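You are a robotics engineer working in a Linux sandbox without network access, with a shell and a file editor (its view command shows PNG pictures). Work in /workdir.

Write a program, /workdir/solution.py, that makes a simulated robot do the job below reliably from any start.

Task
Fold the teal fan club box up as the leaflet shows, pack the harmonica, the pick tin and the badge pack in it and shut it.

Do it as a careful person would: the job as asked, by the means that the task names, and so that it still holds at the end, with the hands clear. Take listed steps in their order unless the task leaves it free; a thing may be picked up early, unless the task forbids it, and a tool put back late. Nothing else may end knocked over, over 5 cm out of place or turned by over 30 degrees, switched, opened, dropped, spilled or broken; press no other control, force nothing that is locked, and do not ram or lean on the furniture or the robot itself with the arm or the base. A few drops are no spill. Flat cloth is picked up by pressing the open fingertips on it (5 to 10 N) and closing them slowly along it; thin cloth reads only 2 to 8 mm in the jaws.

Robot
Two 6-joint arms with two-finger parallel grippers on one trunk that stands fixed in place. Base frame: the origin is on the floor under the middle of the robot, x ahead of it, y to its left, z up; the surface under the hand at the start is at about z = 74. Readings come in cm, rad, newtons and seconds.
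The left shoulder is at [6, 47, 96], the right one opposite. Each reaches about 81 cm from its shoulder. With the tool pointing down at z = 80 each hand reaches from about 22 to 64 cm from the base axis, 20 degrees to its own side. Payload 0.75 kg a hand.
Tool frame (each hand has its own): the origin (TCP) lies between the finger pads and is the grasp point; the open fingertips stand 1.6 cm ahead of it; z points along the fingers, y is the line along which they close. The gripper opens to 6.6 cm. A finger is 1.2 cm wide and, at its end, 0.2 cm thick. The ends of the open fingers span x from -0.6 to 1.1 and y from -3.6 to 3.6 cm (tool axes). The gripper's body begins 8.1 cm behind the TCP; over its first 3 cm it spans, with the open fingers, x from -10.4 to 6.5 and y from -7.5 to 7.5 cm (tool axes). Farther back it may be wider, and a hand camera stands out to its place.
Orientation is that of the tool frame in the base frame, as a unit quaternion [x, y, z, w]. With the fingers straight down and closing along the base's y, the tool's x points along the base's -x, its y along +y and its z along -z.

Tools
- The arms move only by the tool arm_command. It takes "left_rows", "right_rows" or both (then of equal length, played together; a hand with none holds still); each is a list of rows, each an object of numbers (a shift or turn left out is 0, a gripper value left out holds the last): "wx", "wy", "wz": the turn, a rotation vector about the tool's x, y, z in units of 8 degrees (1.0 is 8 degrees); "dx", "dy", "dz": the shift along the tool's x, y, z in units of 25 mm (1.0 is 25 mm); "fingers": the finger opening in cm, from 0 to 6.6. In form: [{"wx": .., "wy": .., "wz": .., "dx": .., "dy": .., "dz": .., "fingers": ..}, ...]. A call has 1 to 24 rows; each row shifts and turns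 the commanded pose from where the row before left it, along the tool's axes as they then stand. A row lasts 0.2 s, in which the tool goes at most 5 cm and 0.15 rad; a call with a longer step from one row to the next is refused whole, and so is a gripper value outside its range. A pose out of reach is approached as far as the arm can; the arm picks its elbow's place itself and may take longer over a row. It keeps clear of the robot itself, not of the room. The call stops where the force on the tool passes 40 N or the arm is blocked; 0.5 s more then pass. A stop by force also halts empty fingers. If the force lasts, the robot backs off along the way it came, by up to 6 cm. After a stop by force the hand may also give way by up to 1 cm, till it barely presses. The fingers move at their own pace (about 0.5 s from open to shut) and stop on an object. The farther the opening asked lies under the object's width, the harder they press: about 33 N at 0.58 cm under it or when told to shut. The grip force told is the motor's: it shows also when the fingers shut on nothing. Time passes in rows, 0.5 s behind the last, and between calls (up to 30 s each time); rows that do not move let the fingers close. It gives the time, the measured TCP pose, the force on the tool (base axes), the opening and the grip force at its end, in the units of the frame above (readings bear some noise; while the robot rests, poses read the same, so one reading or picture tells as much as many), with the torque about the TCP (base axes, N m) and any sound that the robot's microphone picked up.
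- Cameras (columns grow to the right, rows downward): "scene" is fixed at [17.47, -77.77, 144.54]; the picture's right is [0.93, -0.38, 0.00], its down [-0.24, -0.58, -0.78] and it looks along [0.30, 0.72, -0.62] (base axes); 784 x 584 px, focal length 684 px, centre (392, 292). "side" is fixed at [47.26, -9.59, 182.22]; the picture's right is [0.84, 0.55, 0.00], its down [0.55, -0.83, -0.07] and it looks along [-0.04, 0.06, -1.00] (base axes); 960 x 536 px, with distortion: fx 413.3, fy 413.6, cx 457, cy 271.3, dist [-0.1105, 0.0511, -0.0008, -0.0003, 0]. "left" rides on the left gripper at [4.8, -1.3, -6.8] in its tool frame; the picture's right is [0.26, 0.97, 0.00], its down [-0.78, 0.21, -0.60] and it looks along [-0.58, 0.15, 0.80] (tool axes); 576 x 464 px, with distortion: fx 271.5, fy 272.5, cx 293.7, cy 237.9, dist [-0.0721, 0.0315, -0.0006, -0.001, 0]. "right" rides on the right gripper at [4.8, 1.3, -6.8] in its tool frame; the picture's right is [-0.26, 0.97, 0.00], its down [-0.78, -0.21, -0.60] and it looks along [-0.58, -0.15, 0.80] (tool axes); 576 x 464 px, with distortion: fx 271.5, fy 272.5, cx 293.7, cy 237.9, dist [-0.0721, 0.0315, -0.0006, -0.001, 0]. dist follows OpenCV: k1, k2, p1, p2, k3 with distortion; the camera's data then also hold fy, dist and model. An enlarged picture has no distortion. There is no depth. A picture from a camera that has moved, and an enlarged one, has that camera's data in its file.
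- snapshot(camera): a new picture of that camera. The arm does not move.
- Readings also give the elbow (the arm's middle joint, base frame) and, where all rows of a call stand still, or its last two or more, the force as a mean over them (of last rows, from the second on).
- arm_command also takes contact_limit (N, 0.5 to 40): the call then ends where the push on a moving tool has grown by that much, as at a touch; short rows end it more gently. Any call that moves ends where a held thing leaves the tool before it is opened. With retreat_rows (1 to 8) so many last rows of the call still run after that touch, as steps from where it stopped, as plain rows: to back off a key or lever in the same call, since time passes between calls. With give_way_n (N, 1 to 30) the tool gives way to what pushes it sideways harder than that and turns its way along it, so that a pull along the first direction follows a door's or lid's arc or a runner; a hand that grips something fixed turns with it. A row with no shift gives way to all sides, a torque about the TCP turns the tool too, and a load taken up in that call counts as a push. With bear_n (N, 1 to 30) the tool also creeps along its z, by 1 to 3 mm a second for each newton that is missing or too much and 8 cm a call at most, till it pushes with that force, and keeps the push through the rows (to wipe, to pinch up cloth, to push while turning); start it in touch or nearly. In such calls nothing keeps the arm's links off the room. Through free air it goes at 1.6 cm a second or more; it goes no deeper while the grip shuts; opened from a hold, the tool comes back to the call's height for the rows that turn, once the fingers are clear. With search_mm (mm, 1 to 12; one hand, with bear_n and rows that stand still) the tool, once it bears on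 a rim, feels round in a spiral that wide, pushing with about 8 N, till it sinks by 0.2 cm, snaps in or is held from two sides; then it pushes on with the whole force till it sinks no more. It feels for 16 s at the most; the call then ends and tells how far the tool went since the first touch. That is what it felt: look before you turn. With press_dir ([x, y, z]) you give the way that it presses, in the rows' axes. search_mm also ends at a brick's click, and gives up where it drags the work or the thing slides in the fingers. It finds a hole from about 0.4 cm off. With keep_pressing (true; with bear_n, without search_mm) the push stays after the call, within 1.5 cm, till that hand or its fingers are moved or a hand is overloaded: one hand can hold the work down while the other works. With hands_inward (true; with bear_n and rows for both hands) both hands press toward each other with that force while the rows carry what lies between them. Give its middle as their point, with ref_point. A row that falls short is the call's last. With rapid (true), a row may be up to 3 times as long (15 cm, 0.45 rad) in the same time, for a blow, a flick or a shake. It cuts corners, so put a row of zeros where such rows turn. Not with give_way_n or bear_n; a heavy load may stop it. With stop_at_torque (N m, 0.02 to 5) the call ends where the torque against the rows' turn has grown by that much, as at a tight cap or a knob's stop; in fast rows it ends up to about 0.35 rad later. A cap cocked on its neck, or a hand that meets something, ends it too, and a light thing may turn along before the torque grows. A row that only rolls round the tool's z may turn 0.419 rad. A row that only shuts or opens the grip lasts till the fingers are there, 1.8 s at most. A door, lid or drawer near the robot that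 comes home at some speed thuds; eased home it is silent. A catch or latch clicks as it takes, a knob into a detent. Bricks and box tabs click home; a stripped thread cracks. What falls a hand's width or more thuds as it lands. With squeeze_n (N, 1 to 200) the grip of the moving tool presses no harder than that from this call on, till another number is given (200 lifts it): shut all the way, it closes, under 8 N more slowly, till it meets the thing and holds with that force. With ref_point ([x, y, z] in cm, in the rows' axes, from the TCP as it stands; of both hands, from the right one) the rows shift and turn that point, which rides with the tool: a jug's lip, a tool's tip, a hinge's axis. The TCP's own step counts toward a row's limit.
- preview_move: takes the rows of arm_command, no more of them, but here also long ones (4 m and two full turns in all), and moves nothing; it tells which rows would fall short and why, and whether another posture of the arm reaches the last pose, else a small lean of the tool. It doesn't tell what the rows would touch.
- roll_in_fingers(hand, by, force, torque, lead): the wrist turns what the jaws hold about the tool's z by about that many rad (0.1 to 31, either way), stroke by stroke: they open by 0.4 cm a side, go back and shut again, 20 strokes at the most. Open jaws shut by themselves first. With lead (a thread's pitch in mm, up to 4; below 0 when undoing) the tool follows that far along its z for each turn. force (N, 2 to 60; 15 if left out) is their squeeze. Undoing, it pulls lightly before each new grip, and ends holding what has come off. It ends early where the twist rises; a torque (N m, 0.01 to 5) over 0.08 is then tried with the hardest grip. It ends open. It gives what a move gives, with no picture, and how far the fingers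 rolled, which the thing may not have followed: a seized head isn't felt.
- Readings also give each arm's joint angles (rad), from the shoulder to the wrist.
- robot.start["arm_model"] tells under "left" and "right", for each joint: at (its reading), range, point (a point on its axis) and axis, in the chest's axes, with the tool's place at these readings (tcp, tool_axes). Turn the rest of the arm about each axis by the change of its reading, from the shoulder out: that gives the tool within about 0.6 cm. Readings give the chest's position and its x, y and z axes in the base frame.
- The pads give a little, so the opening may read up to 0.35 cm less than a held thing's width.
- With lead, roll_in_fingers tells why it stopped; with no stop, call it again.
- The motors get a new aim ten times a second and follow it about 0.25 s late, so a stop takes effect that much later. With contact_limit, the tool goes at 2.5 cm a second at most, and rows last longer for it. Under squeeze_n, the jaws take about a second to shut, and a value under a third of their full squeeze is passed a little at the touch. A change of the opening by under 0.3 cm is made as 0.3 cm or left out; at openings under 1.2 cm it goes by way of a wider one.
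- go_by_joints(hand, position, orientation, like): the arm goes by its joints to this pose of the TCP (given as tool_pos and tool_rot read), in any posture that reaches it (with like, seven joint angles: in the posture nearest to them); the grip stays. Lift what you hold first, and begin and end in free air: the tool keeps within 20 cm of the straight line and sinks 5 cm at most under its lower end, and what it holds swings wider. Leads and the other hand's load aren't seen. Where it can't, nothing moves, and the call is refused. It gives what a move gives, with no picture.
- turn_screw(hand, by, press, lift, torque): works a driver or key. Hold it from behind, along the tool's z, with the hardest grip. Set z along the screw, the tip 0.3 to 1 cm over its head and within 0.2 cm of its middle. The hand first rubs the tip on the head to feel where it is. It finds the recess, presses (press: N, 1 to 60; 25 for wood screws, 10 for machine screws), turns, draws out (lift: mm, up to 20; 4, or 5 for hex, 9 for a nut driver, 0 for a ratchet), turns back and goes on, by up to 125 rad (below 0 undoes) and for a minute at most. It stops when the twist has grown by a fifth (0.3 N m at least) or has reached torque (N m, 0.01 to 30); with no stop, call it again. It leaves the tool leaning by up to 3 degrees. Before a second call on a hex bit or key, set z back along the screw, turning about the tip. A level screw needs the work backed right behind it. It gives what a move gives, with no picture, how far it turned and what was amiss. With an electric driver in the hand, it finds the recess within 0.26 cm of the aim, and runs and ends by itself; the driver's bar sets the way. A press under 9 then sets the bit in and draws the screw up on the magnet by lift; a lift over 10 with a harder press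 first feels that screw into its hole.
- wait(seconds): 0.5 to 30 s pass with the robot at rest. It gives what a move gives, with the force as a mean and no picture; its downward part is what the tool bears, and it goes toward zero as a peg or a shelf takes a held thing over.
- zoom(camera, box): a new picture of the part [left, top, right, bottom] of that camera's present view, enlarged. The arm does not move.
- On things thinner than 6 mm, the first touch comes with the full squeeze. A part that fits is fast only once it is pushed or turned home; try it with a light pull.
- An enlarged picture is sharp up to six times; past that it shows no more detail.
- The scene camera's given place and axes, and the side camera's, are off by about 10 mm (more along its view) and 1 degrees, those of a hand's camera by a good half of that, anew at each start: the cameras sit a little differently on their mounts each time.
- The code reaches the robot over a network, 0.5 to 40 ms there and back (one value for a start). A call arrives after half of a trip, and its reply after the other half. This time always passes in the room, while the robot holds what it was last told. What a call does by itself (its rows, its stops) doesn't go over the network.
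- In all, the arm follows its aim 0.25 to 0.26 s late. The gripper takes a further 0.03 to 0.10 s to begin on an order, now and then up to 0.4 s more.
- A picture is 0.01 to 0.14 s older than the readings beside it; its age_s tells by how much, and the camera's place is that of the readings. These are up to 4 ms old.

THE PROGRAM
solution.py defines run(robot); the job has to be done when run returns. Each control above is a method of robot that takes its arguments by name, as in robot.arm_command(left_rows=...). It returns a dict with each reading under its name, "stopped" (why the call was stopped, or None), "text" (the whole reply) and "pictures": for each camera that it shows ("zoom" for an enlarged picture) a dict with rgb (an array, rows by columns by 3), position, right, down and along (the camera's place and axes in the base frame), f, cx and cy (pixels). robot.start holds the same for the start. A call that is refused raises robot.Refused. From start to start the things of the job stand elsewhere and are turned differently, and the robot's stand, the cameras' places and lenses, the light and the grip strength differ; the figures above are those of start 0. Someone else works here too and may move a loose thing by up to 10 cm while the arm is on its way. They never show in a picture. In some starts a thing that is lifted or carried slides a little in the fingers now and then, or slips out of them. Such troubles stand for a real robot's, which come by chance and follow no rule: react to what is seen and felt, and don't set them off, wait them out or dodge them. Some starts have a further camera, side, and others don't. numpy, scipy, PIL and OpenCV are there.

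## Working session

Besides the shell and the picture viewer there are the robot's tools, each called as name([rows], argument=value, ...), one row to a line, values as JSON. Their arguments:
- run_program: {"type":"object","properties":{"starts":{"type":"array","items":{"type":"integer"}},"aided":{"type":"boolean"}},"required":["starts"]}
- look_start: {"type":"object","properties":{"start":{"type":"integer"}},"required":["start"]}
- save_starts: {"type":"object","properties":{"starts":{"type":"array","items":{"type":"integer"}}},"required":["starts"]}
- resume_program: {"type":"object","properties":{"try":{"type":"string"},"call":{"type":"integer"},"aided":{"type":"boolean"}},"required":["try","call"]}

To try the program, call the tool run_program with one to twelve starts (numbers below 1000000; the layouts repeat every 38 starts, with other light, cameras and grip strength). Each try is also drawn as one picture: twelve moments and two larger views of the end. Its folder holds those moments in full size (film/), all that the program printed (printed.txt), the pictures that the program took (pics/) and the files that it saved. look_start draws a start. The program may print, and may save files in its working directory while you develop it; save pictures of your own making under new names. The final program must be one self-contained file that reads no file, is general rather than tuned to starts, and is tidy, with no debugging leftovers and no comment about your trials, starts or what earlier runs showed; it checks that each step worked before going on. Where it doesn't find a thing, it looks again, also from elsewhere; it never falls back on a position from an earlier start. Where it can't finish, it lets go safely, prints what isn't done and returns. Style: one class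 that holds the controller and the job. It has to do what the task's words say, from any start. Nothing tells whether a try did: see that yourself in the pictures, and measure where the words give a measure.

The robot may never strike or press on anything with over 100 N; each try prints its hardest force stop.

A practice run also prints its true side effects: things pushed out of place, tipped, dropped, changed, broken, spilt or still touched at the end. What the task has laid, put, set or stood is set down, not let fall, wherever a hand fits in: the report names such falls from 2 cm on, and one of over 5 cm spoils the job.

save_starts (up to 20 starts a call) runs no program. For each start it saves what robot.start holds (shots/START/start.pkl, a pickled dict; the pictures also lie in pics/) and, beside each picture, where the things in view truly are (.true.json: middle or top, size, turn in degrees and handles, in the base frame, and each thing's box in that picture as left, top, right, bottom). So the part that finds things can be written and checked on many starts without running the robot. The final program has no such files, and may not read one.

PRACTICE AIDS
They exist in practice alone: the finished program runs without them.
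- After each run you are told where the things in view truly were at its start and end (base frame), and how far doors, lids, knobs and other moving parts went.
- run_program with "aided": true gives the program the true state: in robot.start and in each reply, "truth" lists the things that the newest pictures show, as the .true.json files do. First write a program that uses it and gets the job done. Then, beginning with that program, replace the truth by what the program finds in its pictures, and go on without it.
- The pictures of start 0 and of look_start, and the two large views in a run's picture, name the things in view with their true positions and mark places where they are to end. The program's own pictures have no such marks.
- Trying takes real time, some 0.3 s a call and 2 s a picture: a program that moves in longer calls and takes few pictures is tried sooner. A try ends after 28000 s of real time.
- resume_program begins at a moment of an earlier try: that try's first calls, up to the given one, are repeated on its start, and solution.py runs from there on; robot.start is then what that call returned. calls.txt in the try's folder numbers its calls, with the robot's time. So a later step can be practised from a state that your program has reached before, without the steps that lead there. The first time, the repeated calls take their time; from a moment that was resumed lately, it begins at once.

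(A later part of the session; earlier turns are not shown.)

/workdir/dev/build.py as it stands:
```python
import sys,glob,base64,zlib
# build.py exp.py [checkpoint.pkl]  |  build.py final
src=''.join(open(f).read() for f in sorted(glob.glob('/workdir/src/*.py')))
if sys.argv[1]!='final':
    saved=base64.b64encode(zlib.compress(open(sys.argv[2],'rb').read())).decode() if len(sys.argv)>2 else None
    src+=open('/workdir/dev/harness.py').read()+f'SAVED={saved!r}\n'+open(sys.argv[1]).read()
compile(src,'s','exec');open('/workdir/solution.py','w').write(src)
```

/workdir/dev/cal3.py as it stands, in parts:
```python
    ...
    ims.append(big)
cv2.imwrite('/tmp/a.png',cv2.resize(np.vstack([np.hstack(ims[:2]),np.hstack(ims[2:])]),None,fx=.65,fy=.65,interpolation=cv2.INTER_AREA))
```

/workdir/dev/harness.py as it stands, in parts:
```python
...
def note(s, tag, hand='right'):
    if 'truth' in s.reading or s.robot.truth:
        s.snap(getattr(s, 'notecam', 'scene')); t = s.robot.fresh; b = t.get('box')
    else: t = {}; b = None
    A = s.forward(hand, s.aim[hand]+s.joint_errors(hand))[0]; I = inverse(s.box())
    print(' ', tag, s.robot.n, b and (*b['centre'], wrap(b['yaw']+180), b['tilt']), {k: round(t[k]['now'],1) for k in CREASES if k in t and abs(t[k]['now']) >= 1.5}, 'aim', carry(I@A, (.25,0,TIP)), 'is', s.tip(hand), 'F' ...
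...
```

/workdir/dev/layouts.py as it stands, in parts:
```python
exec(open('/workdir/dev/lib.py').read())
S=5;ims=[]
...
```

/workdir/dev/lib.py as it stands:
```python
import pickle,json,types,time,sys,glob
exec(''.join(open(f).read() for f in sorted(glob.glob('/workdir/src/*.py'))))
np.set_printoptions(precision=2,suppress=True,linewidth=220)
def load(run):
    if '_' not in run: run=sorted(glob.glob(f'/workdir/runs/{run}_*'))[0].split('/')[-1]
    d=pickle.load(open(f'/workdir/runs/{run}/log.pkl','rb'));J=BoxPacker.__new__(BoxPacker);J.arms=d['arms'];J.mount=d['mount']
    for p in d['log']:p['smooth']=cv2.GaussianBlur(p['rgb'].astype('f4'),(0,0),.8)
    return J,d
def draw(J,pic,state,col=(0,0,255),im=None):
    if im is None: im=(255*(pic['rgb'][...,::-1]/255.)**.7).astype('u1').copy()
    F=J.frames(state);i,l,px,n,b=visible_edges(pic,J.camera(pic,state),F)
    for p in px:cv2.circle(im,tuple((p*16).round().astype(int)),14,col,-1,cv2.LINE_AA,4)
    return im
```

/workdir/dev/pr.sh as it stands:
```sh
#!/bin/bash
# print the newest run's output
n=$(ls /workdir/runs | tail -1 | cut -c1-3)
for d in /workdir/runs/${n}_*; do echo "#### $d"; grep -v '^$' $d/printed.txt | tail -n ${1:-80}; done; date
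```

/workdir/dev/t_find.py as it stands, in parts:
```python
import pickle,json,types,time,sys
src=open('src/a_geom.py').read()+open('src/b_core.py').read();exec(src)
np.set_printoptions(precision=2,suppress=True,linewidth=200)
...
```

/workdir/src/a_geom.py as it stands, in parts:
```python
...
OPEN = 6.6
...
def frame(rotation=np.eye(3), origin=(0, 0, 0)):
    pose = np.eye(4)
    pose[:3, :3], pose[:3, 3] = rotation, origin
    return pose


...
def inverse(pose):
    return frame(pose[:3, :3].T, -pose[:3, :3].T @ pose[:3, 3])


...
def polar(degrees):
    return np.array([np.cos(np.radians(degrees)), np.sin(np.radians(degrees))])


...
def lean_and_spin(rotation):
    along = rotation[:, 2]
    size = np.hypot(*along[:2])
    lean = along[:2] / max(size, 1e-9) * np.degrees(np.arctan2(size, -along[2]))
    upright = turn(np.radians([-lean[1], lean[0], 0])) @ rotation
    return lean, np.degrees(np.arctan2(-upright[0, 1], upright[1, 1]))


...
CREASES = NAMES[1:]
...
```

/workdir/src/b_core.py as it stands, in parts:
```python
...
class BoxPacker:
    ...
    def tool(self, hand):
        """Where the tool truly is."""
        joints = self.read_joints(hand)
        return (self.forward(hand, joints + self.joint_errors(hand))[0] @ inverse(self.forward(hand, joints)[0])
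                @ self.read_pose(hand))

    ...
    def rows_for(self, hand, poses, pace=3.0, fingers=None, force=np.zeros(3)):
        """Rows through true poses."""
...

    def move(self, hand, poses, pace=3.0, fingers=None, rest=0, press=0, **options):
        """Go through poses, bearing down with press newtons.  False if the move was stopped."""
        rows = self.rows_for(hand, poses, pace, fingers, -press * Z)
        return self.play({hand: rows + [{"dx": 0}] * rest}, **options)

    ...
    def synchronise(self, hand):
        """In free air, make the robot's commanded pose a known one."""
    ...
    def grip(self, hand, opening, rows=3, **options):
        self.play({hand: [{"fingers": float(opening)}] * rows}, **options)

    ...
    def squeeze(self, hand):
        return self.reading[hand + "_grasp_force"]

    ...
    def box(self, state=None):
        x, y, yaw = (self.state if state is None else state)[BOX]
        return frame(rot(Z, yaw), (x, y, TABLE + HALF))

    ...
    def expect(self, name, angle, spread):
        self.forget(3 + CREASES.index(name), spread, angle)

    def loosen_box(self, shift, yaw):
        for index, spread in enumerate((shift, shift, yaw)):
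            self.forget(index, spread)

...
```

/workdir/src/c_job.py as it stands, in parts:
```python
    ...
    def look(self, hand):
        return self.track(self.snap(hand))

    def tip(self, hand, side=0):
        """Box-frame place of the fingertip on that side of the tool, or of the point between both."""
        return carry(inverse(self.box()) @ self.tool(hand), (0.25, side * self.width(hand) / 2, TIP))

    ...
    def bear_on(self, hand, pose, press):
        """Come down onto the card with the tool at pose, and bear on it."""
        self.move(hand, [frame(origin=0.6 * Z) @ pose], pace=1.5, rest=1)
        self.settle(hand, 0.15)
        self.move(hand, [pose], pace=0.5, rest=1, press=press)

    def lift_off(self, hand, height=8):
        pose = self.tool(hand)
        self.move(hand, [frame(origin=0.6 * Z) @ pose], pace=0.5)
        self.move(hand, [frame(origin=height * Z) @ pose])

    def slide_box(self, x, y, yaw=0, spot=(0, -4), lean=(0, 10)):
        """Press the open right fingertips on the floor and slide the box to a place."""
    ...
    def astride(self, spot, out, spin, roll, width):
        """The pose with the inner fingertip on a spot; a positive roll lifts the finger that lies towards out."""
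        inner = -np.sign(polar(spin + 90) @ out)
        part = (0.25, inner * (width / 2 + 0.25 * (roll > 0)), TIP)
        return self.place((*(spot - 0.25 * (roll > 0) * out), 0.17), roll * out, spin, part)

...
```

```bash
cd /workdir && ls dev; for f in dev/e1.py dev/e2.py dev/e3.py dev/e4.py dev/e5.py; do echo "## $f"; cat $f; done | cut -c1-220
```

```text
base0.py
build.py
cal.py
cal1.py
cal2.py
cal3.py
e1.py
e2.py
e3.py
e4.py
e5.py
e6.py
e7.py
fing.py
harness.py
kp.py
layouts.py
lib.py
mock.py
mont.py
pr.sh
t_find.py
vis.py
## dev/e1.py
def calib(j):
    pics=[j.label(n,j.robot.start['pictures'][n]) for n in j.fixed_cameras+['right','left']]
    j.locate_blank(pics);print([j.track(p) for p in pics])
    for h in HANDS:
        T=j.read_pose(h);j.reading=j.robot.go_by_joints(hand=h,position=T[:3,3].tolist(),orientation=Rotation.from_matrix(T[:3,:3]).as_quat().tolist())
    c=j.state[:2]
    j.move('left',[frame(attitude((0,0),-20),(30,28,100))])
    for dx,dy,z,lean,spin in[(-6,-6,88,(0,0),0),(-6,4,86,(15,15),-60),(-4,-12,84,(25,-10),40),(-8,-2,84,(-10,20),110),(-4,-14,88,(0,0),170),(-8,6,83,(0,30),60)]:
        j.move('right',[frame(attitude(lean,spin),(np.clip(c[0]+dx,30,42),c[1]+dy,z))],rest=2);print(j.track(j.snap('right')),j.state[BOX],np.sqrt(np.diag(j.cover))[:3])
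    for f in(4.4,2.2,0,6.6): j.grip('right',f);j.snap('right')
    j.move('right',[frame(attitude((0,0),20),(30,-35,100))])
    for dx,dy,z,lean,spin in[(-8,16,88,(5,-10),-50),(-4,14,85,(25,-20),20),(-8,12,84,(0,-35),-100),(-8,14,86,(15,-15),-170),(-8,10,83,(30,-25),-50)]:
        j.move('left',[frame(attitude(lean,spin),(np.clip(c[0]+dx,30,42),c[1]+dy,z))],rest=2);print(j.track(j.snap('left')),j.state[BOX],np.sqrt(np.diag(j.cover))[:3])
    for f in(4.4,2.2,0,6.6): j.grip('left',f);j.snap('left')
    j.move('left',[frame(attitude((0,0),-20),(30,28,100))])
    for h in HANDS:print(h,np.degrees(j.state[ERRORS[h]][:6]),j.state[ERRORS[h]][6:9],np.sqrt(np.diag(j.cover))[ERRORS[h]][6:9])
    j.tr()
def experiment(j):
    calib(j);j.checkpoint('cal')
    def at(T,uvw,spin=0): return T@frame(attitude((0,0),spin),uvw)
    B=j.box();goal=frame(rot(Z,0),(38,-12,TABLE+HALF))
    j.move('right',[at(B,(0,-7,6))]);j.say('right')
    for dz in(0,-1,-2):
        j.move('right',[at(B,(0,-7,TIP+HALF+dz))],pace=1,rest=2);j.say('right')
    j.move('right',[at(goal,(0,-7,TIP+HALF-2))],pace=.8,rest=2);j.say('right')
    j.move('right',[at(goal,(0,-7,10))],rest=2)
    j.loosen_box(3,10);j.state[BOX]=(38,-12,0)
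    print(j.track(j.snap('scene')),j.track(j.snap('right')));j.tr()
    j.checkpoint('drag')
## dev/e2.py
def experiment(j):
    j.move('left',[j.place((0,6.5,-.9),(10,-30),0)],pace=.7);j.say('left')
    for sg,l0,pace in((-1,12,1.5),(1,8,.3)):
        f=(0.25,sg*3.3,TIP);P=lambda u,w,l=l0:j.place((sg*u,-2,w),(-sg*l,0),-90,f)
        j.move('right',[P(14.,12),P(14.,3)],rest=1);j.loosen_box(.3,1);print(j.track(j.snap('right')),j.state[BOX])
        j.move('right',[P(13.7,.6)],pace=.7,rest=1)
        j.move('right',[P(13.7,-.45)],pace=.3,rest=1);j.say('right','touch',f)
        z0=carry(inverse(j.box())@j.tool('right'),f)[2]
        for k in range(4):
            j.move('right',[P(13.6,z0+.04)],pace=.5,rest=1)
            j.move('right',[P(12.3,z0+.0)],pace=.5);j.peek('in',part=f)
            j.move('right',[P(12.1,z0+1.2)],pace=pace);j.peek('up',part=f)
            if j.robot.fresh.get('near' if sg<0 else 'far',{'now':0})['now']>8: break
            j.move('right',[P(13.7,1.2)],pace=1)
        else: j.move('right',[P(14,12)]);continue
        j.snap('right')
        arc=lambda a,r:P(8.15+r*polar(a)[0],z0+r*polar(a)[1])
        for top in((30,60,90,120,140) if sg<0 else (45,90)):
            j.move('right',[arc(a,4.05) for a in range(max(20,top-70),top+1,10)],pace=.8);j.peek(f'push{top}',part=f)
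            j.move('right',[arc(a,4.2) for a in range(top,max(top-71,4),-10)]+[arc(max(top-70,5),4.2 if top>70 else 5.6)],pace=.8);j.peek(f'back',part=f)
        j.move('right',[P(14,12)])
## dev/e3.py
def experiment(j):
    F=np.array([0,0,-14.])
    for sg,spin,sq in((-1,-90,12),(1,90,15)):
        def P(u,w,roll,width):return j.place((sg*u,0,w),(sg*roll,0),spin,(0.25,width/2,TIP))
        W=lambda:j.reading['right_grip_width']
        j.move('right',[P(7,12,-2.6,6.6),P(7,4,-2.6,6.6)],rest=1,fingers=6.6);j.loosen_box(.5,1);print(j.track(j.snap('right')),j.state[BOX])
        f=(0.25,3.3,TIP)
        j.move('right',[P(7,.7,-2.9,6.6)],pace=.7,rest=1);j.settle('right')
        j.move('right',[P(7,.2,-2.9,6.6)],pace=.5,rest=1,force=F*.5);j.peek('press',part=f)
        j.move('right',[P(7.3,.2,-2.6,5.9)],pace=.5,rest=5,force=F,fingers=5.,squeeze_n=sq);f=(0.25,W()/2,TIP);j.peek('close',part=f)
        u=abs(carry(inverse(j.box())@j.tool('right'),f)[0])
        for roll in(0,5,10,15,22,30,38,45):
            j.move('right',[P(u,.17,roll,W())],pace=.5,force=F*(1.2 if sg<0 else 1.6));j.peek(f'roll{roll}',part=(0.25,W()/2,TIP))
            if roll in(15,45):j.snap('right')
            if j.reading['right_grasp_force']<1:break
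        j.move('right',[P(u,.5,roll,W())],pace=.5)
        j.move('right',[P(u-.5,1.5,roll,6.6)],pace=.5,rest=2,fingers=6.6);j.peek('open',part=f)
        j.move('right',[P(3,10,20,6.6)]);j.peek('away',part=f)
    j.checkpoint('a')
## dev/e4.py
def sync(j,h):
    T=j.read_pose(h);j.reading=j.robot.go_by_joints(hand=h,position=T[:3,3].tolist(),orientation=Rotation.from_matrix(T[:3,:3]).as_quat().tolist())
    j.command[h]=T;j.aim[h]=j.read_joints(h);j.learnt[h]*=0
def experiment(j):
    F=np.array([0,0,-12.]);sync(j,'right');j.expect('near',20,3)
    sg,spin=-1,-90
    def P(u,w,roll,width):return j.place((sg*u,0,w),(sg*roll,0),spin,(0.25,width/2,TIP))
    W=lambda:j.reading['right_grip_width']
    peek=lambda t:j.peek(t,part=(0.25,W()/2,TIP))
    j.move('right',[P(7.6,12,0,6.6),P(7.6,5,0,6.6)],rest=1,fingers=6.6);j.loosen_box(.5,1);print(j.track(j.snap('right')),j.state[BOX],j.fold('near'))
    j.move('right',[P(7.6,.8,0,6.6)],pace=.7,rest=1);j.settle('right')
    j.move('right',[P(7.6,.17,0,6.6)],pace=.5,rest=1,force=F);peek('press')
    a=20
    for cycle in range(4):
        w=5*polar(a)[0]+.65
        j.move('right',[P(7.6,.17,0,w)],pace=.5,rest=2,force=F,fingers=w-.35,squeeze_n=12);peek('close')
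        for k in range(9):
            if j.reading['right_grasp_force']>7 or W()<.5:break
            w=max(0,W()-.6)
            j.move('right',[P(7.6,.17,0,w)],pace=.5,rest=1,force=F,fingers=w);peek('more')
        w=W()
        for roll in((15,30,45) if w>1 else (15,30)):
            j.move('right',[P(7.6,.2,roll,w)],pace=1,force=F,fingers=max(0,w-.4-roll*.004));peek(f'roll{roll}')
        j.move('right',[P(7.6,.2,roll-25,w)],pace=1,force=F);peek('back')
        j.move('right',[P(7.6,.2,roll-28,min(6.6,w+1.2)),P(7.6,.2,0,min(6.6,w+1.2))],pace=1,force=F,fingers=min(6.6,w+1.2));peek('rest')
        a=j.robot.truth['near']['now']
        if a>80:break
    j.move('right',[P(7.6,10,0,W())]);peek('away');j.reading=j.robot.wait(seconds=10);peek('later')
    j.checkpoint('b')
## dev/e5.py
def experiment(j):
    j.synchronise('right');j.expect('near',62,3)
    j.move('right',[j.place((-7,-6,12),(0,10),-90)],rest=1,fingers=6.6);j.loosen_box(1,1);print(j.track(j.snap('right')),j.state[BOX],j.fold('near'))
    j.move('left',[j.place((0,9,12),(10,-30),0),j.place((0,6.5,1.5),(10,-30),0)])
    j.move('left',[j.place((0,6.5,.4),(10,-30),0)],pace=.5,force=np.array([0,0,-14.]));j.say('left')
    arc=lambda a,r=4.2,off=.4:j.place((-8.15-r*polar(a)[0]-off*polar(a)[1],-5.5,r*polar(a)[1]-off*polar(a)[0]),(0,12),-90)
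    j.move('right',[j.place((-12.5,-5.5,9),(0,12),-90)],fingers=0,rest=2);j.move('right',[arc(42)])
    j.checkpoint('c')
    a=62
    for top,hold in((113,0),(113,30),(135,0),(150,0),(160,0),(170,0)):
        j.move('right',[arc(b) for b in range(int(a)-20,top,10)]+[arc(top)],pace=1,rest=1);j.peek(f'push{top}')
        if hold:j.reading=j.robot.wait(seconds=hold);j.peek('held')
        j.move('right',[arc(b) for b in range(top,int(top*.66-40),-10)],pace=1);j.peek('rest')
        a=j.robot.truth['near']['now']
    j.snap('right');j.snap('left')
    j.checkpoint('d')
```

```bash
cd /workdir && for r in 013 014 015 016; do echo "## $r"; grep -v '^$' runs/${r}_*/printed.txt | cut -c1-170 | head -48; done
```

```text
## 013
== checkpoint free call 36 t 62.0
111 [ 40.7  -10.27  -5.65]
  press 44 (40.3, -10.5, 74.1, -6.0, 0) {} aim [-7.   -0.    0.25] is [-7.13 -0.24  0.2 ] F [-1. -1. 20.] w 6.59 0.0
  close 46 (40.1, -10.4, 74.1, -6.0, 0) {} aim [-7.3   0.    0.25] is [-7.42 -0.19  0.2 ] F [-2. -2. 17.] w 5.85 1.1
  roll0 49 (40.1, -10.4, 74.1, -6.0, 0) {} aim [-7.3  -0.    0.25] is [-7.41 -0.17  0.18] F [-5. -8. 15.] w 5.77 0.1
  roll5 51 (40.1, -10.4, 74.1, -6.0, 0) {} aim [-7.3  -0.    0.25] is [-7.4 -0.2  0.2] F [-5. -8. 15.] w 5.74 0.1
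  roll15 53 (40.0, -10.4, 74.1, -6.0, 0) {} aim [-7.3  -0.    0.25] is [-7.24 -0.18  0.17] F [-4. -7. 14.] w 5.37 0.0
  roll30 55 (40.0, -10.4, 74.1, -6.0, 0) {} aim [-7.3  -0.    0.25] is [-7.22 -0.19  0.16] F [-5. -6. 14.] w 5.33 0.0
  roll45 57 (40.0, -10.4, 74.1, -6.0, 0) {} aim [-7.3  -0.    0.25] is [-7.2  -0.16  0.12] F [-3. -4. 13.] w 5.25 0.0
  open 60 (40.1, -10.3, 74.1, -6.0, 0) {} aim [-7.58 -0.    0.53] is [-7.52 -0.06  0.47] F [6. 5. 6.] w 6.44 0.1
  away 62 (40.2, -10.3, 74.1, -6.0, 0) {} aim [-5.38 -0.   10.14] is [-5.41  0.1  10.17] F [ 6.  8. -0.] w 6.55 0.0
138 [ 40.7  -10.15  -5.28]
  press 67 (40.2, -10.3, 74.1, -6.0, 0) {} aim [ 7.   -0.    0.25] is [ 6.97 -0.12  0.15] F [-8. -7. 14.] w 6.51 0.0
  close 69 (40.3, -10.3, 74.1, -6.0, 0) {} aim [ 7.3  -0.    0.25] is [ 7.5  -0.09  0.12] F [ 5.  4. 13.] w 6.03 6.7
  roll0 72 (40.3, -10.3, 74.1, -6.0, 0) {'far': 3.1} aim [ 7.3  -0.    0.25] is [ 7.45 -0.1   0.11] F [10.  9.  5.] w 6.03 6.8
  roll5 74 (40.2, -10.3, 74.1, -6.0, 0) {'far': 9.0} aim [ 7.3  -0.    0.25] is [ 7.38 -0.16  0.15] F [10.  9.  5.] w 5.99 5.1
  roll15 76 (40.1, -10.3, 74.1, -6.0, 0) {} aim [ 7.3  -0.    0.25] is [ 7.31 -0.2   0.11] F [7. 6. 6.] w 5.44 0.1
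  roll30 78 (40.1, -10.3, 74.1, -6.0, 0) {} aim [7.3  0.   0.25] is [ 7.24 -0.17  0.13] F [5. 6. 5.] w 5.4 0.0
Traceback (most recent call last):
  File "solution.py", line 711, in run
    try: experiment(j)
         ~~~~~~~~~~^^^
  File "solution.py", line 728, in experiment
    j.move('right',[P(7.3,.25,roll,5.8)],pace=.5,force=F,fingers=5.8 if roll<10 else 5.4 if roll>35 else 5.5);j.peek(f'roll{roll}',part=f)
    ~~~~~~^^^^^^^^^^^^^^^^^^^^^^^^^^^^^^^^^^^^^^^^^^^^^^^^^^^^^^^^^^^^^^^^^^^^^^^^^^^^^^^^^^^^^^^^^^^^^^^^^^^
  File "solution.py", line 481, in move
    return self.play({hand: self.rows_for(hand, poses, pace, fingers, force) + [{"dx": 0}] * rest}, **options)
                            ~~~~~~~~~~~~~^^^^^^^^^^^^^^^^^^^^^^^^^^^^^^^^^^^
  File "solution.py", line 472, in rows_for
    for joints in self.trace(hand, poses, pace):
                  ~~~~~~~~~~^^^^^^^^^^^^^^^^^^^
  File "solution.py", line 447, in trace
    raise Trouble(f"the {hand} hand cannot reach {np.round(step[:3, 3], 1)} {joints}")
<run_path>.Trouble: the right hand cannot reach [ 49.6 -11.2  77.2] [ 0.83  0.81  1.41 -0.67  0.7   3.04]
## 014
111 [ 40.69 -10.26  -5.63]
  press 42 (40.3, -10.5, 74.2, -6.0, 0) {} aim [-7.  -0.   0.2] is [-7.02 -0.11  0.21] F [-1. -6. 24.] w 6.59 0.1
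  close 44 (39.9, -10.3, 74.1, -5.0, 0) {} aim [-7.3  0.   0.2] is [-7.64 -0.03  0.17] F [-2. -6. 27.] w 6.03 6.0
  roll0 47 (39.9, -10.3, 74.1, -5.0, 0) {'near': 1.0} aim [-7.36 -0.    0.2 ] is [-7.51 -0.01  0.17] F [-5. -9. 22.] w 5.74 5.7
  roll5 49 (39.9, -10.3, 74.1, -5.0, 0) {'near': 1.1} aim [-7.22 -0.    0.19] is [-7.18 -0.05  0.18] F [-4. -7. 21.] w 5.07 0.1
   STOPPED call 51 stopped in row 1 (right hand): the force on the tool passed its limit at 40 N (the readings are from after the stop); the commanded pose is now the mea
  open 52 (40.1, -10.2, 74.1, -6.0, 0) {'near': 1.1} aim [-7.68  0.11  0.19] is [-7.64  0.12  0.22] F [-2. -1.  3.] w 6.55 0.1
  away 54 (40.1, -10.2, 74.1, -6.0, 0) {'near': 1.1} aim [-5.33 -0.   10.12] is [-5.07  0.15 10.57] F [-2. -2. -2.] w 6.25 0.1
62 [40.87 -9.89 -5.28]
  press 64 (40.1, -10.2, 74.1, -6.0, 0) {'near': 1.1} aim [ 7.  -0.   0.2] is [ 6.77 -0.13  0.17] F [-4. -4. 22.] w 6.4 0.1
  close 66 (40.3, -10.1, 74.1, -6.0, 0) {'near': 1.1} aim [ 7.3 -0.   0.2] is [ 7.47 -0.12  0.11] F [-5. -5. 16.] w 5.66 3.2
  roll0 69 (40.2, -10.2, 74.1, -6.0, 0) {'near': 1.1, 'far': 3.6} aim [ 7.18 -0.    0.2 ] is [ 7.46 -0.19  0.11] F [11.  9.  9.] w 5.48 6.9
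  roll5 71 (40.2, -10.2, 74.1, -6.0, 0) {'near': 1.1, 'far': 8.6} aim [ 7.09 -0.    0.18] is [ 7.41 -0.2   0.11] F [11. 10.  8.] w 5.48 6.0
  roll10 74 (40.2, -10.2, 74.1, -6.0, 0) {'near': 1.1, 'far': 13.9} aim [ 7.09 -0.    0.16] is [ 7.39 -0.26  0.1 ] F [8. 7. 9.] w 5.48 6.2
  roll15 76 (40.2, -10.2, 74.1, -6.0, 0) {'near': 1.1} aim [ 7.1  -0.    0.15] is [ 7.16 -0.21  0.04] F [5. 7. 8.] w 5.0 0.0
  open 79 (39.8, -10.2, 74.1, -6.0, 0) {'near': 1.1} aim [ 7.64 -0.    0.29] is [ 7.44 -0.28  0.24] F [-6. -7. 21.] w 6.51 0.0
  away 81 (39.6, -10.3, 74.1, -6.0, 0) {'near': 1.1} aim [ 5.33 -0.   10.12] is [ 5.47  0.04 10.48] F [ 6.  9. -3.] w 6.59 0.0
## 015
111 [ 40.7  -10.23  -5.62]
  press 43 (40.3, -10.5, 74.2, -6.0, 0) {} aim [-7.  -0.   0.2] is [-7.04  0.02  0.28] F [-1. -5. 12.] w 6.59 0.2
  close 45 (40.0, -10.4, 74.1, -6.0, 0) {} aim [-7.57  0.    0.19] is [-7.76  0.09  0.17] F [-4. -6. 19.] w 5.37 10.6
  roll0 47 (40.0, -10.4, 74.1, -6.0, 0) {'near': 2.5} aim [-7.76  0.    0.17] is [-7.75  0.08  0.19] F [-3. -6. 22.] w 5.37 10.6
  roll5 49 (40.0, -10.4, 74.1, -6.0, 0) {'near': 8.0} aim [-7.76 -0.    0.17] is [-7.74  0.09  0.18] F [-4. -6. 21.] w 5.37 10.1
  roll10 51 (40.0, -10.4, 74.1, -6.0, 0) {'near': 13.4} aim [-7.78 -0.    0.17] is [-7.74  0.06  0.2 ] F [-4. -6. 21.] w 5.33 9.3
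  roll15 53 (40.0, -10.4, 74.1, -6.0, 0) {'near': 19.2} aim [-7.78 -0.    0.18] is [-7.76  0.08  0.22] F [-5. -5. 21.] w 5.29 8.8
  roll22 56 (40.0, -10.4, 74.1, -6.0, 0) {'near': 27.0} aim [-7.77 -0.    0.18] is [-7.74  0.09  0.24] F [-4. -5. 21.] w 5.25 7.2
  roll30 58 (40.0, -10.4, 74.1, -6.0, 0) {'near': 35.4} aim [-7.79 -0.    0.19] is [-7.74  0.09  0.26] F [-5. -5. 22.] w 5.18 5.8
  roll38 60 (40.0, -10.4, 74.1, -6.0, 0) {'near': 44.2} aim [-7.78 -0.    0.19] is [-7.73  0.09  0.28] F [-4. -4. 20.] w 5.11 3.4
   STOPPED call 61 stopped in row 4 (right hand): the held thing left the tool; the commanded pose is now the measured one
  roll45 62 (40.4, -10.4, 74.1, -6.0, 0) {'near': 19.9} aim [-8.01  0.04  0.26] is [-7.99  0.05  0.29] F [ 0. -0.  5.] w 4.88 0.1
  open 66 (40.4, -10.4, 74.1, -6.0, 0) {'near': 19.9} aim [-7.69 -0.    1.93] is [-7.21  0.31  2.61] F [ 8.  8. -4.] w 6.59 0.1
  away 68 (40.4, -10.4, 74.1, -6.0, 0) {'near': 19.9} aim [-3.58 -0.   10.21] is [-3.44  0.22 10.95] F [ 7.  7. -0.] w 6.59 0.0
63 [ 41.16 -10.13  -5.79]
  press 78 (40.4, -10.4, 74.1, -6.0, 0) {'near': 19.9} aim [ 7.  -0.   0.2] is [ 6.9  -0.17  0.19] F [-7. -6. 10.] w 6.55 0.0
  close 80 (40.1, -10.5, 74.2, -6.0, 0) {'near': 19.9} aim [ 7.73 -0.    0.18] is [ 7.77 -0.26  0.11] F [-1.  0.  0.] w 5.03 0.2
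  roll0 82 (40.1, -10.5, 74.1, -6.0, 0) {'near': 19.9} aim [ 7.75 -0.    0.17] is [ 7.74 -0.28  0.1 ] F [ 8.  7. 12.] w 5.07 0.9
  open 85 (40.1, -10.5, 74.1, -6.0, 0) {'near': 19.9} aim [ 8.05 -0.    1.5 ] is [8.14 0.31 2.31] F [ 0.  1. -4.] w 6.59 0.1
  away 87 (40.1, -10.5, 74.1, -6.0, 0) {'near': 19.9} aim [ 3.74 -0.   10.27] is [ 4.    0.52 11.32] F [ 7.  8. -1.] w 6.59 0.0
== checkpoint a call 87 t 107.8
## 016
105 [ 40.57 -10.32  -5.74] 19.09389174680535
  press 97 (40.1, -10.5, 74.1, -6.0, 0) {'near': 19.9} aim [-7.63 -0.    0.17] is [-7.68 -0.35  0.17] F [-3. -4. 22.] w 6.55 0.0
  close 99 (40.1, -10.4, 74.1, -6.0, 0) {'near': 19.9} aim [-7.7  -0.    0.17] is [-7.76 -0.3   0.17] F [ -7. -10.  20.] w 5.14 0.0
  more 101 (40.1, -10.4, 74.1, -6.0, 0) {'near': 20.2} aim [-7.45 -0.    0.17] is [-7.73 -0.24  0.16] F [ -7. -10.  20.] w 4.85 7.2
  roll15 103 (40.1, -10.3, 74.1, -6.0, 0) {'near': 36.0} aim [-7.69 -0.    0.22] is [-7.81 -0.19  0.2 ] F [-6. -9. 19.] w 4.66 8.8
  roll30 105 (40.1, -10.3, 74.1, -6.0, 0) {'near': 51.2} aim [-7.73 -0.    0.28] is [-7.84 -0.17  0.24] F [-6. -8. 16.] w 4.55 5.3
  roll45 107 (40.1, -10.3, 74.1, -6.0, 0) {'near': 66.0} aim [-7.77 -0.    0.37] is [-7.96 -0.13  0.34] F [-7. -9. 18.] w 4.37 5.1
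  back 109 (40.1, -10.3, 74.1, -6.0, 0) {'near': 41.1} aim [-7.83 -0.    0.28] is [-8.11 -0.16  0.29] F [3. 5. 6.] w 4.37 3.9
  rest 111 (40.5, -10.3, 74.1, -6.0, 0) {'near': 31.4} aim [-7.59  0.    0.2 ] is [-7.56 -0.06  0.17] F [3. 6. 6.] w 6.07 0.0
  close 113 (40.3, -10.3, 74.1, -6.0, 0) {'near': 31.4} aim [-7.84 -0.    0.17] is [-7.76 -0.07  0.17] F [-6. -8. 19.] w 4.44 0.1
  more 115 (40.3, -10.3, 74.1, -6.0, 0) {'near': 34.5} aim [-7.52 -0.    0.17] is [-7.76 -0.07  0.18] F [ -7. -10.  19.] w 4.0 4.5
  more 117 (40.3, -10.3, 74.1, -6.0, 0) {'near': 42.8} aim [-7.54 -0.    0.17] is [-7.8  -0.05  0.17] F [-4. -5. 19.] w 3.51 3.5
  more 119 (40.3, -10.2, 74.1, -6.0, 0) {'near': 49.0} aim [-7.52 -0.    0.17] is [-7.79 -0.06  0.17] F [-6. -9. 19.] w 3.07 3.3
   STOPPED call 120 stopped in row 2 (right hand): the held thing left the tool; the commanded pose is now the measured one
  more 121 (40.3, -10.2, 74.1, -6.0, 0) {'near': 57.7} aim [-7.78 -0.12  0.19] is [-7.8  -0.04  0.16] F [-1. -2.  2.] w 2.41 3.1
  more 123 (40.2, -10.2, 74.1, -6.0, 0) {'near': 65.0} aim [-7.58  0.    0.17] is [-7.84 -0.03  0.19] F [-5. -7.  8.] w 1.85 4.2
  more 125 (40.2, -10.2, 74.1, -6.0, 0) {'near': 71.2} aim [-7.54 -0.    0.17] is [-7.8  -0.03  0.18] F [-5. -6.  6.] w 1.37 3.7
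   STOPPED call 126 stopped in row 2 (right hand): the held thing left the tool; the commanded pose is now the measured one
  more 127 (40.2, -10.2, 74.1, -6.0, 0) {'near': 77.7} aim [-7.82 -0.09  0.15] is [-7.81 -0.07  0.19] F [-1. -0.  0.] w 0.85 3.8
   STOPPED call 128 stopped in row 3 (right hand): the held thing left the tool; the commanded pose is now the measured one
  more 129 (40.2, -10.1, 74.1, -6.0, 0) {'near': 83.1} aim [-7.83  0.07  0.15] is [-7.82  0.08  0.17] F [ 0. -1.  0.] w 0.37 3.5
  roll15 131 (40.2, -10.1, 74.1, -6.0, 0) {'near': 98.4} aim [-7.65 -0.    0.21] is [-7.82  0.07  0.18] F [-6. -7.  6.] w 0.26 13.1
  roll30 133 (40.3, -10.0, 74.1, -6.0, 0) {'near': 112.5} aim [-7.65 -0.    0.23] is [-7.71  0.12  0.21] F [-7. -6.  6.] w 0.26 12.1
  back 135 (40.2, -10.1, 74.1, -5.0, 0) {'near': 92.9} aim [-7.67  0.    0.21] is [-7.78 -0.05  0.22] F [4. 7. 0.] w 0.22 11.6
  rest 137 (40.4, -10.2, 74.1, -5.0, 0) {'near': 70.7} aim [-7.59  0.    0.2 ] is [-7.45 -0.18  0.17] F [ 5.  8. -0.] w 1.59 1.3
  close 139 (40.4, -10.2, 74.1, -5.0, 0) {'near': 64.8} aim [-7.73 -0.    0.17] is [-7.55 -0.24  0.18] F [5. 7. 0.] w 2.04 1.5
  more 141 (40.2, -10.2, 74.1, -6.0, 0) {'near': 70.9} aim [-7.62 -0.    0.17] is [-7.8  -0.16  0.18] F [-6. -8. 10.] w 1.41 0.1
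  more 143 (40.3, -10.1, 74.1, -6.0, 0) {'near': 77.7} aim [-7.58 -0.    0.17] is [-7.71 -0.04  0.18] F [-6. -8. 10.] w 0.85 0.2
   STOPPED call 144 stopped in row 2 (right hand): the held thing left the tool; the commanded pose is now the measured one
  more 145 (40.3, -10.0, 74.1, -6.0, 0) {'near': 83.2} aim [-7.8  -0.01  0.17] is [-7.76  0.03  0.19] F [-2. -1.  2.] w 0.33 2.5
  roll15 147 (40.2, -10.0, 74.1, -6.0, 0) {'near': 98.6} aim [-7.63 -0.    0.21] is [-7.83  0.02  0.18] F [-6. -7.  8.] w 0.26 13.2
  roll30 149 (40.3, -10.0, 74.1, -6.0, 0) {'near': 112.6} aim [-7.63 -0.    0.22] is [-7.7  0.1  0.2] F [-7. -7.  8.] w 0.26 12.7
  back 151 (40.2, -10.1, 74.1, -5.0, 0) {'near': 93.3} aim [-7.65  0.    0.2 ] is [-7.79 -0.09  0.24] F [3. 6. 1.] w 0.22 12.0
  rest 153 (40.4, -10.1, 74.1, -5.0, 0) {'near': 70.1} aim [-7.59  0.    0.2 ] is [-7.62 -0.27  0.19] F [ 4.  6. -0.] w 1.55 0.2
  close 155 (40.3, -10.1, 74.1, -6.0, 0) {'near': 63.9} aim [-7.78 -0.    0.17] is [-7.71 -0.13  0.18] F [4. 7. 0.] w 2.0 0.8
  more 157 (40.1, -10.1, 74.1, -6.0, 0) {'near': 72.8} aim [-7.67 -0.    0.17] is [-7.89 -0.06  0.19] F [-6. -8.  8.] w 1.26 0.0
  more 159 (40.1, -10.0, 74.1, -6.0, 0) {'near': 81.3} aim [-7.66 -0.    0.17] is [-7.91 -0.02  0.18] F [-5. -6.  9.] w 0.55 0.0
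  more 161 (40.1, -10.0, 74.1, -6.0, 0) {'near': 88.8} aim [-7.49 -0.    0.17] is [-7.95  0.02  0.17] F [-6. -8. 10.] w 0.22 10.3
  roll15 163 (40.2, -10.0, 74.1, -6.0, 0) {'near': 99.0} aim [-7.58 -0.    0.19] is [-7.82  0.09  0.2 ] F [-6. -6.  7.] w 0.26 12.5
  roll30 165 (40.3, -9.9, 74.1, -6.0, 0) {'near': 112.9} aim [-7.58 -0.    0.19] is [-7.73  0.11  0.21] F [-7. -7.  8.] w 0.26 12.1
  back 167 (40.3, -10.0, 74.1, -6.0, 0) {'near': 93.3} aim [-7.6  0.   0.2] is [-7.76  0.03  0.24] F [4. 7. 1.] w 0.22 11.1
  rest 169 (40.4, -10.1, 74.1, -6.0, 0) {'near': 72.9} aim [-7.57  0.    0.2 ] is [-7.44 -0.1   0.18] F [4. 6. 0.] w 1.48 0.9
  away 171 (41.5, -10.0, 74.2, -7.0, 0) {'near': 61.7} aim [-7.62 -0.   10.  ] is [-7.44  0.34 10.81] F [ 0. -0. -4.] w 1.44 0.1
  later 173 (41.5, -10.0, 74.2, -7.0, 0) {'near': 61.7} aim [-7.62 -0.   10.  ] is [-7.38  0.49 11.19] F [ 1.  1. -3.] w 1.44 0.0
== checkpoint b call 173 t 182.0
```

```bash
cd /workdir && python3 - <<'E'
s=open('src/b_core.py').read()
s=s.replace('''    def move(self, hand, poses, pace=3.0, fingers=None, rest=0, press=0, **options):
        """Go through poses, bearing down with press newtons.  False if the move was stopped."""
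        rows = self.rows_for(hand, poses, pace, fingers, -press * Z)''','''    def move(self, hand, poses, pace=3.0, fingers=None, rest=0, press=0, push=(0, 0), **options):
        """Go through poses, bearing down with press newtons and along u, v with push.  False if stopped."""
        rows = self.rows_for(hand, poses, pace, fingers, self.box()[:3, :3] @ [*push, -press])''')
open('src/b_core.py','w').write(s)
E
cat > dev/e7.py <<'E'
def experiment(j):
    for name,out,v in (('far',np.array([1.,0]),0),('near',np.array([-1.,0]),0)):
        if name=='near': j.slide_box(40,-21)
        spin=90;tilt=-2.2;spot=(8.15-1.1)*out;span=5
        j.move("right", [frame(origin=4 * Z) @ j.astride(spot, out, spin, tilt, OPEN)], fingers=OPEN, rest=1)
        j.look("right")
        j.bear_on("right", j.astride(spot, out, spin, tilt, OPEN), 10)
        j.note('down')
        j.grip("right", span - .5, 5, squeeze_n=6)
        j.note("closed")
        inner = -np.sign(polar(spin + 90) @ out)
        spot, width = j.tip("right", inner)[:2], j.width("right")
        for roll in (0,6,15,25,35,46):
            j.move("right", [j.astride(spot, out, spin, roll, width)], 0.8, press=19,push=-4*out)
            if roll==0: j.grip("right", span - .5, 2, squeeze_n=9)
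            j.note(str(roll)); print('      tips',j.tip('right',inner),j.tip('right',-inner), 'roll',lean_and_spin((inverse(j.box())@j.tool('right'))[:3,:3])[0])
            if roll>5 and j.squeeze('right')<1: break
        j.loosen_box(.8,2);j.expect(name,20,6);j.lift_off('right');j.synchronise('right')
E
python3 dev/build.py dev/e7.py runs/020_start2/ck_slid.pkl
```

```text
(no output)
```

resume_program(try="020_start2", call=35, aided=true)

```text
start 2: the program ran to its end; ended at 105 s after 56 calls; force stops 0; side effects: none; picture: runs/024_start2/film.png
truly, at the start (base frame, cm): teal fan club box middle [39.8, -9.8, 74.1], turned 174.0 degrees; harmonica middle [49.1, 19.6, 75.8], turned 95.0 degrees; teal fan club box inside top [39.8, -9.9, 74.3], turned 174.0 degrees; pick tin middle [41.1, 18.8, 75.8], turned 95.0 degrees; badge pack middle [31.6, 18.0, 75.9], turned 95.0 degrees; teal fan club box right side middle [29.2, -8.7, 74.1], turned to -0.0 degrees (shut 90.0, open 0.0); teal fan club box right front ear middle [30.3, 2.5, 74.1], turned to -0.0 degrees (shut 90.0, open 0.0); teal fan club box right back ear middle [28.1, -19.8, 74.1], turned to 0.0 degrees (shut 90.0, open 0.0); picking board middle [39.6, 18.7, 74.4], turned 95.0 degrees; teal fan club box front wall middle [40.9, 1.3, 74.1], turned to -0.0 degrees (shut 90.0, open 0.0); teal fan club box back wall middle [38.7, -20.9, 74.1], turned to -0.0 degrees (shut 90.0, open 0.0); teal fan club box wall top middle [41.2, 4.2, 74.1], turned to -0.0 degrees (shut 90.0, open 0.0); teal fan club box inner wall middle [41.5, 7.0, 74.1], turned to 0.0 degrees (shut 90.0, open 0.0); teal fan club box left side middle [50.4, -10.8, 74.1], turned to -0.0 degrees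 (shut 90.0, open 0.0); teal fan club box right lid wing middle [28.0, -30.9, 74.1], turned to 0.0 degrees (shut 90.0, open 0.0); teal fan club box left front ear middle [51.5, 0.4, 74.1], turned to -0.0 degrees (shut 90.0, open 0.0)
truly, at the end (base frame, cm): teal fan club box middle [38.4, -19.9, 74.1], turned 180.0 degrees; harmonica middle [49.1, 19.6, 75.8], turned 95.0 degrees; teal fan club box inside top [38.4, -20.1, 74.3], turned 180.0 degrees; pick tin middle [41.1, 18.8, 75.8], turned 95.0 degrees; badge pack middle [31.6, 18.0, 75.9], turned 95.0 degrees; teal fan club box right side middle [27.9, -19.9, 75.0], turned to 20.4 degrees (shut 90.0, open 0.0); teal fan club box right front ear middle [27.9, -8.7, 75.0], turned to 0.3 degrees (shut 90.0, open 0.0); teal fan club box right back ear middle [27.9, -31.0, 75.0], turned to 0.2 degrees (shut 90.0, open 0.0); teal fan club box front wall middle [38.4, -8.8, 74.2], turned to 0.4 degrees (shut 90.0, open 0.0); teal fan club box back wall middle [38.4, -31.1, 74.1], turned to -0.0 degrees (shut 90.0, open 0.0); teal fan club box wall top middle [38.4, -5.9, 74.2], turned to -0.1 degrees (shut 90.0, open 0.0); teal fan club box inner wall middle [38.4, -3.1, 74.2], turned to -0.0 degrees (shut 90.0, open 0.0); teal fan club box left side middle [49.0, -20.0, 74.8], turned to 14.4 degrees (shut 90.0, open 0.0); teal fan club box left front ear middle [49.0, -8.7, 74.8], turned to -0.1 degrees (shut 90.0, open 0.0); teal fan club box left back ear middle [48.9, -31.1, 74.8], turned to 0.2 degrees (shut 90.0, open 0.0); teal fan club box right lid wing middle [28.7, -42.1, 74.2], turned to 0.1 degrees (shut 90.0, open 0.0)
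truly, parts that move: teal fan club box right side turns from 90 (shut) to 0 (open) degrees: -0 at the start, -0 to 49.3 on the way, 20.4 at the end; teal fan club box right front ear turns from 90 (shut) to 0 (open) degrees: -0 at the start, -0 to 0.3 on the way, 0.3 at the end; teal fan club box right back ear turns from 90 (shut) to 0 (open) degrees: 0 at the start, 0 to 0.3 on the way, 0.2 at the end; teal fan club box front wall turns from 90 (shut) to 0 (open) degrees: -0 at the start, -0 to 0.7 on the way, 0.4 at the end; teal fan club box back wall turns from 90 (shut) to 0 (open) degrees: -0 at the start, -0 to 0.1 on the way, -0 at the end; teal fan club box wall top turns from 90 (shut) to 0 (open) degrees: -0 at the start, -0.1 to -0 on the way, -0.1 at the end; teal fan club box inner wall turns from 90 (shut) to 0 (open) degrees: 0 at the start, 0 to 0 on the way, -0 at the end; teal fan club box left side turns from 90 (shut) to 0 (open) degrees: -0 at the start, -0 to 34.3 on the way, 14.4 at the end
```

```bash
cd /workdir && dev/pr.sh
```

```text
#### /workdir/runs/024_start2
  down 42 (35.2, -20.2, 74.1, 0.0, 0) {} aim [10.35 -0.    0.04] is [10.17 -0.27 -0.11] F [-4. -2. 22.] w 6.55 0.0
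  closed 44 (35.4, -20.1, 74.1, 0.0, 0) {} aim [10.35 -0.    0.04] is [10.2  -0.24 -0.1 ] F [-5. -2. 19.] w 6.25 4.9
  0 47 (35.4, -20.1, 74.1, 0.0, 0) {'far': 3.4} aim [10.2  -0.24  0.17] is [10.17 -0.27  0.07] F [ 9.  3. 16.] w 6.22 7.9
      tips [ 7.06 -0.27  0.08] [13.28 -0.27  0.06] roll [-0.19 -0.07]
  6 49 (35.4, -20.1, 74.1, 0.0, 0) {'far': 11.1} aim [10.19 -0.24  0.52] is [10.12 -0.25  0.4 ] F [ 9.  2. 15.] w 6.18 7.8
      tips [ 7.04 -0.25  0.08] [13.19 -0.25  0.72] roll [5.94 0.22]
  15 51 (35.4, -20.1, 74.1, 0.0, 0) {'far': 22.2} aim [10.09 -0.24  1.04] is [ 9.99 -0.24  0.88] F [ 9.  3. 15.] w 6.1 7.0
      tips [ 7.04 -0.24  0.11] [12.94 -0.23  1.66] roll [14.7   0.01]
  25 53 (35.3, -20.1, 74.1, 0.0, 0) {'far': 34.3} aim [ 9.89 -0.24  1.6 ] is [ 9.76 -0.22  1.39] F [ 8.  3. 11.] w 5.81 6.1
      tips [ 7.13 -0.22  0.16] [12.4  -0.22  2.62] roll [24.99  0.07]
  35 55 (34.7, -20.1, 74.1, -1.0, 0) {'far': 14.4} aim [ 9.59 -0.24  2.11] is [ 8.84 -0.29  1.48] F [4. 3. 8.] w 4.51 0.1
      tips [ 6.97 -0.3   0.21] [10.7  -0.29  2.75] roll [34.27 -0.37]
  down 73 (38.3, -19.9, 74.1, 0.0, 0) {'far': 14.4} aim [-10.35  -0.     0.04] is [-10.5  -0.2  -0. ] F [-2. -4. 21.] w 6.55 0.1
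  closed 75 (38.3, -19.9, 74.1, 0.0, 0) {'far': 14.4} aim [-10.35  -0.     0.04] is [-10.19  -0.21  -0.01] F [-0. -3. 22.] w 5.88 5.6
  0 78 (38.3, -19.9, 74.1, 0.0, 0) {'near': 3.2, 'far': 14.4} aim [-10.19  -0.25   0.17] is [-10.17  -0.19   0.12] F [-8. -5. 25.] w 5.85 8.1
      tips [-7.25 -0.23  0.12] [-13.1   -0.16   0.12] roll [ 0.02 -0.06]
  6 80 (38.3, -19.9, 74.1, 0.0, 0) {'near': 9.9, 'far': 14.4} aim [-10.18  -0.25   0.5 ] is [-10.14  -0.19   0.39] F [-9. -4. 23.] w 5.81 7.0
      tips [-7.25 -0.22  0.1 ] [-13.03  -0.17   0.68] roll [-5.68 -0.06]
  15 82 (38.3, -19.9, 74.1, 0.0, 0) {'near': 20.8, 'far': 14.4} aim [-10.09  -0.25   1.  ] is [-10.03  -0.21   0.87] F [-7. -1. 21.] w 5.74 8.0
      tips [-7.25 -0.23  0.14] [-12.8   -0.18   1.61] roll [-14.85  -0.28]
  25 84 (38.3, -19.9, 74.1, 0.0, 0) {'near': 33.2, 'far': 14.4} aim [-9.9  -0.25  1.52] is [-9.78 -0.22  1.36] F [-6. -0. 21.] w 5.62 7.5
      tips [-7.24 -0.24  0.17] [-12.32  -0.19   2.56] roll [-25.23  -0.3 ]
  35 86 (38.3, -19.9, 74.1, 0.0, 0) {'near': 42.3, 'far': 14.4} aim [-9.62 -0.25  2.  ] is [-9.76 -0.25  1.7 ] F [-8. -0. 18.] w 5.11 5.7
      tips [-7.68 -0.26  0.22] [-11.84  -0.23   3.18] roll [-35.49  -0.14]
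  46 88 (38.4, -19.9, 74.1, 0.0, 0) {'near': 49.3, 'far': 14.4} aim [-9.22 -0.25  2.46] is [-9.78 -0.24  1.93] F [-9. -1. 16.] w 4.66 5.4
      tips [-8.18 -0.26  0.24] [-11.39  -0.22   3.62] roll [-46.47  -1.04]
   STOPPED call 89 stopped in row 2 (right hand): the held thing left the tool; the commanded pose is now the measured one
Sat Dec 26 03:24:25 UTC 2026
```

```bash
cd /workdir && cat dev/mont.py; cat > /tmp/v.py <<'E'
import sys;sys.path.insert(0,'/workdir/dev')
from lib import *
J,d=load('021')
ims=[]
for p in d['log']:
    if p['camera']=='right' and p['call'] in (117,118,128,181,180):
        print(p['call'],p.get('n'),p['after'][:3],p['after'][3+CREASES.index('far')],p['after'][3+CREASES.index('near')])
        ims+= [(255*(p['rgb'][...,::-1]/255.)**.7).astype('u1'),draw(J,p,p['after'])]
cv2.imwrite('/tmp/a.png',np.vstack([np.hstack(ims[i:i+2]) for i in range(0,len(ims),2)]))
E
python3 /tmp/v.py
```

```text
import sys,cv2,numpy as np
# usage: mont.py out cols width files...
out,cols,w=sys.argv[1],int(sys.argv[2]),int(sys.argv[3]);ims=[]
for f in sys.argv[4:]:
    im=cv2.imread(f);im=cv2.resize(im,(w,int(im.shape[0]*w/im.shape[1])),interpolation=cv2.INTER_AREA)
    im=(255*(im/255.)**0.75).astype('u1')
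    cv2.putText(im,f.split('/')[-1][:-4],(4,14),0,.5,(0,255,255),1);ims.append(im)
h=max(i.shape[0] for i in ims);rows=-(-len(ims)//cols);W=np.zeros((h*rows,w*cols,3),'u1')
for k,i in enumerate(ims):W[h*(k//cols):h*(k//cols)+i.shape[0],w*(k%cols):w*(k%cols+1)]=i
cv2.imwrite(out,W)
118 54 [ 38.69 -20.53   0.18] 69.84218399081935 -0.07307232292043726
128 113 [ 39.4  -20.37   0.76] 68.89129544151838 -0.12145917312946126
181 94 [ 35.38 -19.86   1.36] 68.63750658285916 69.58724766241458
```

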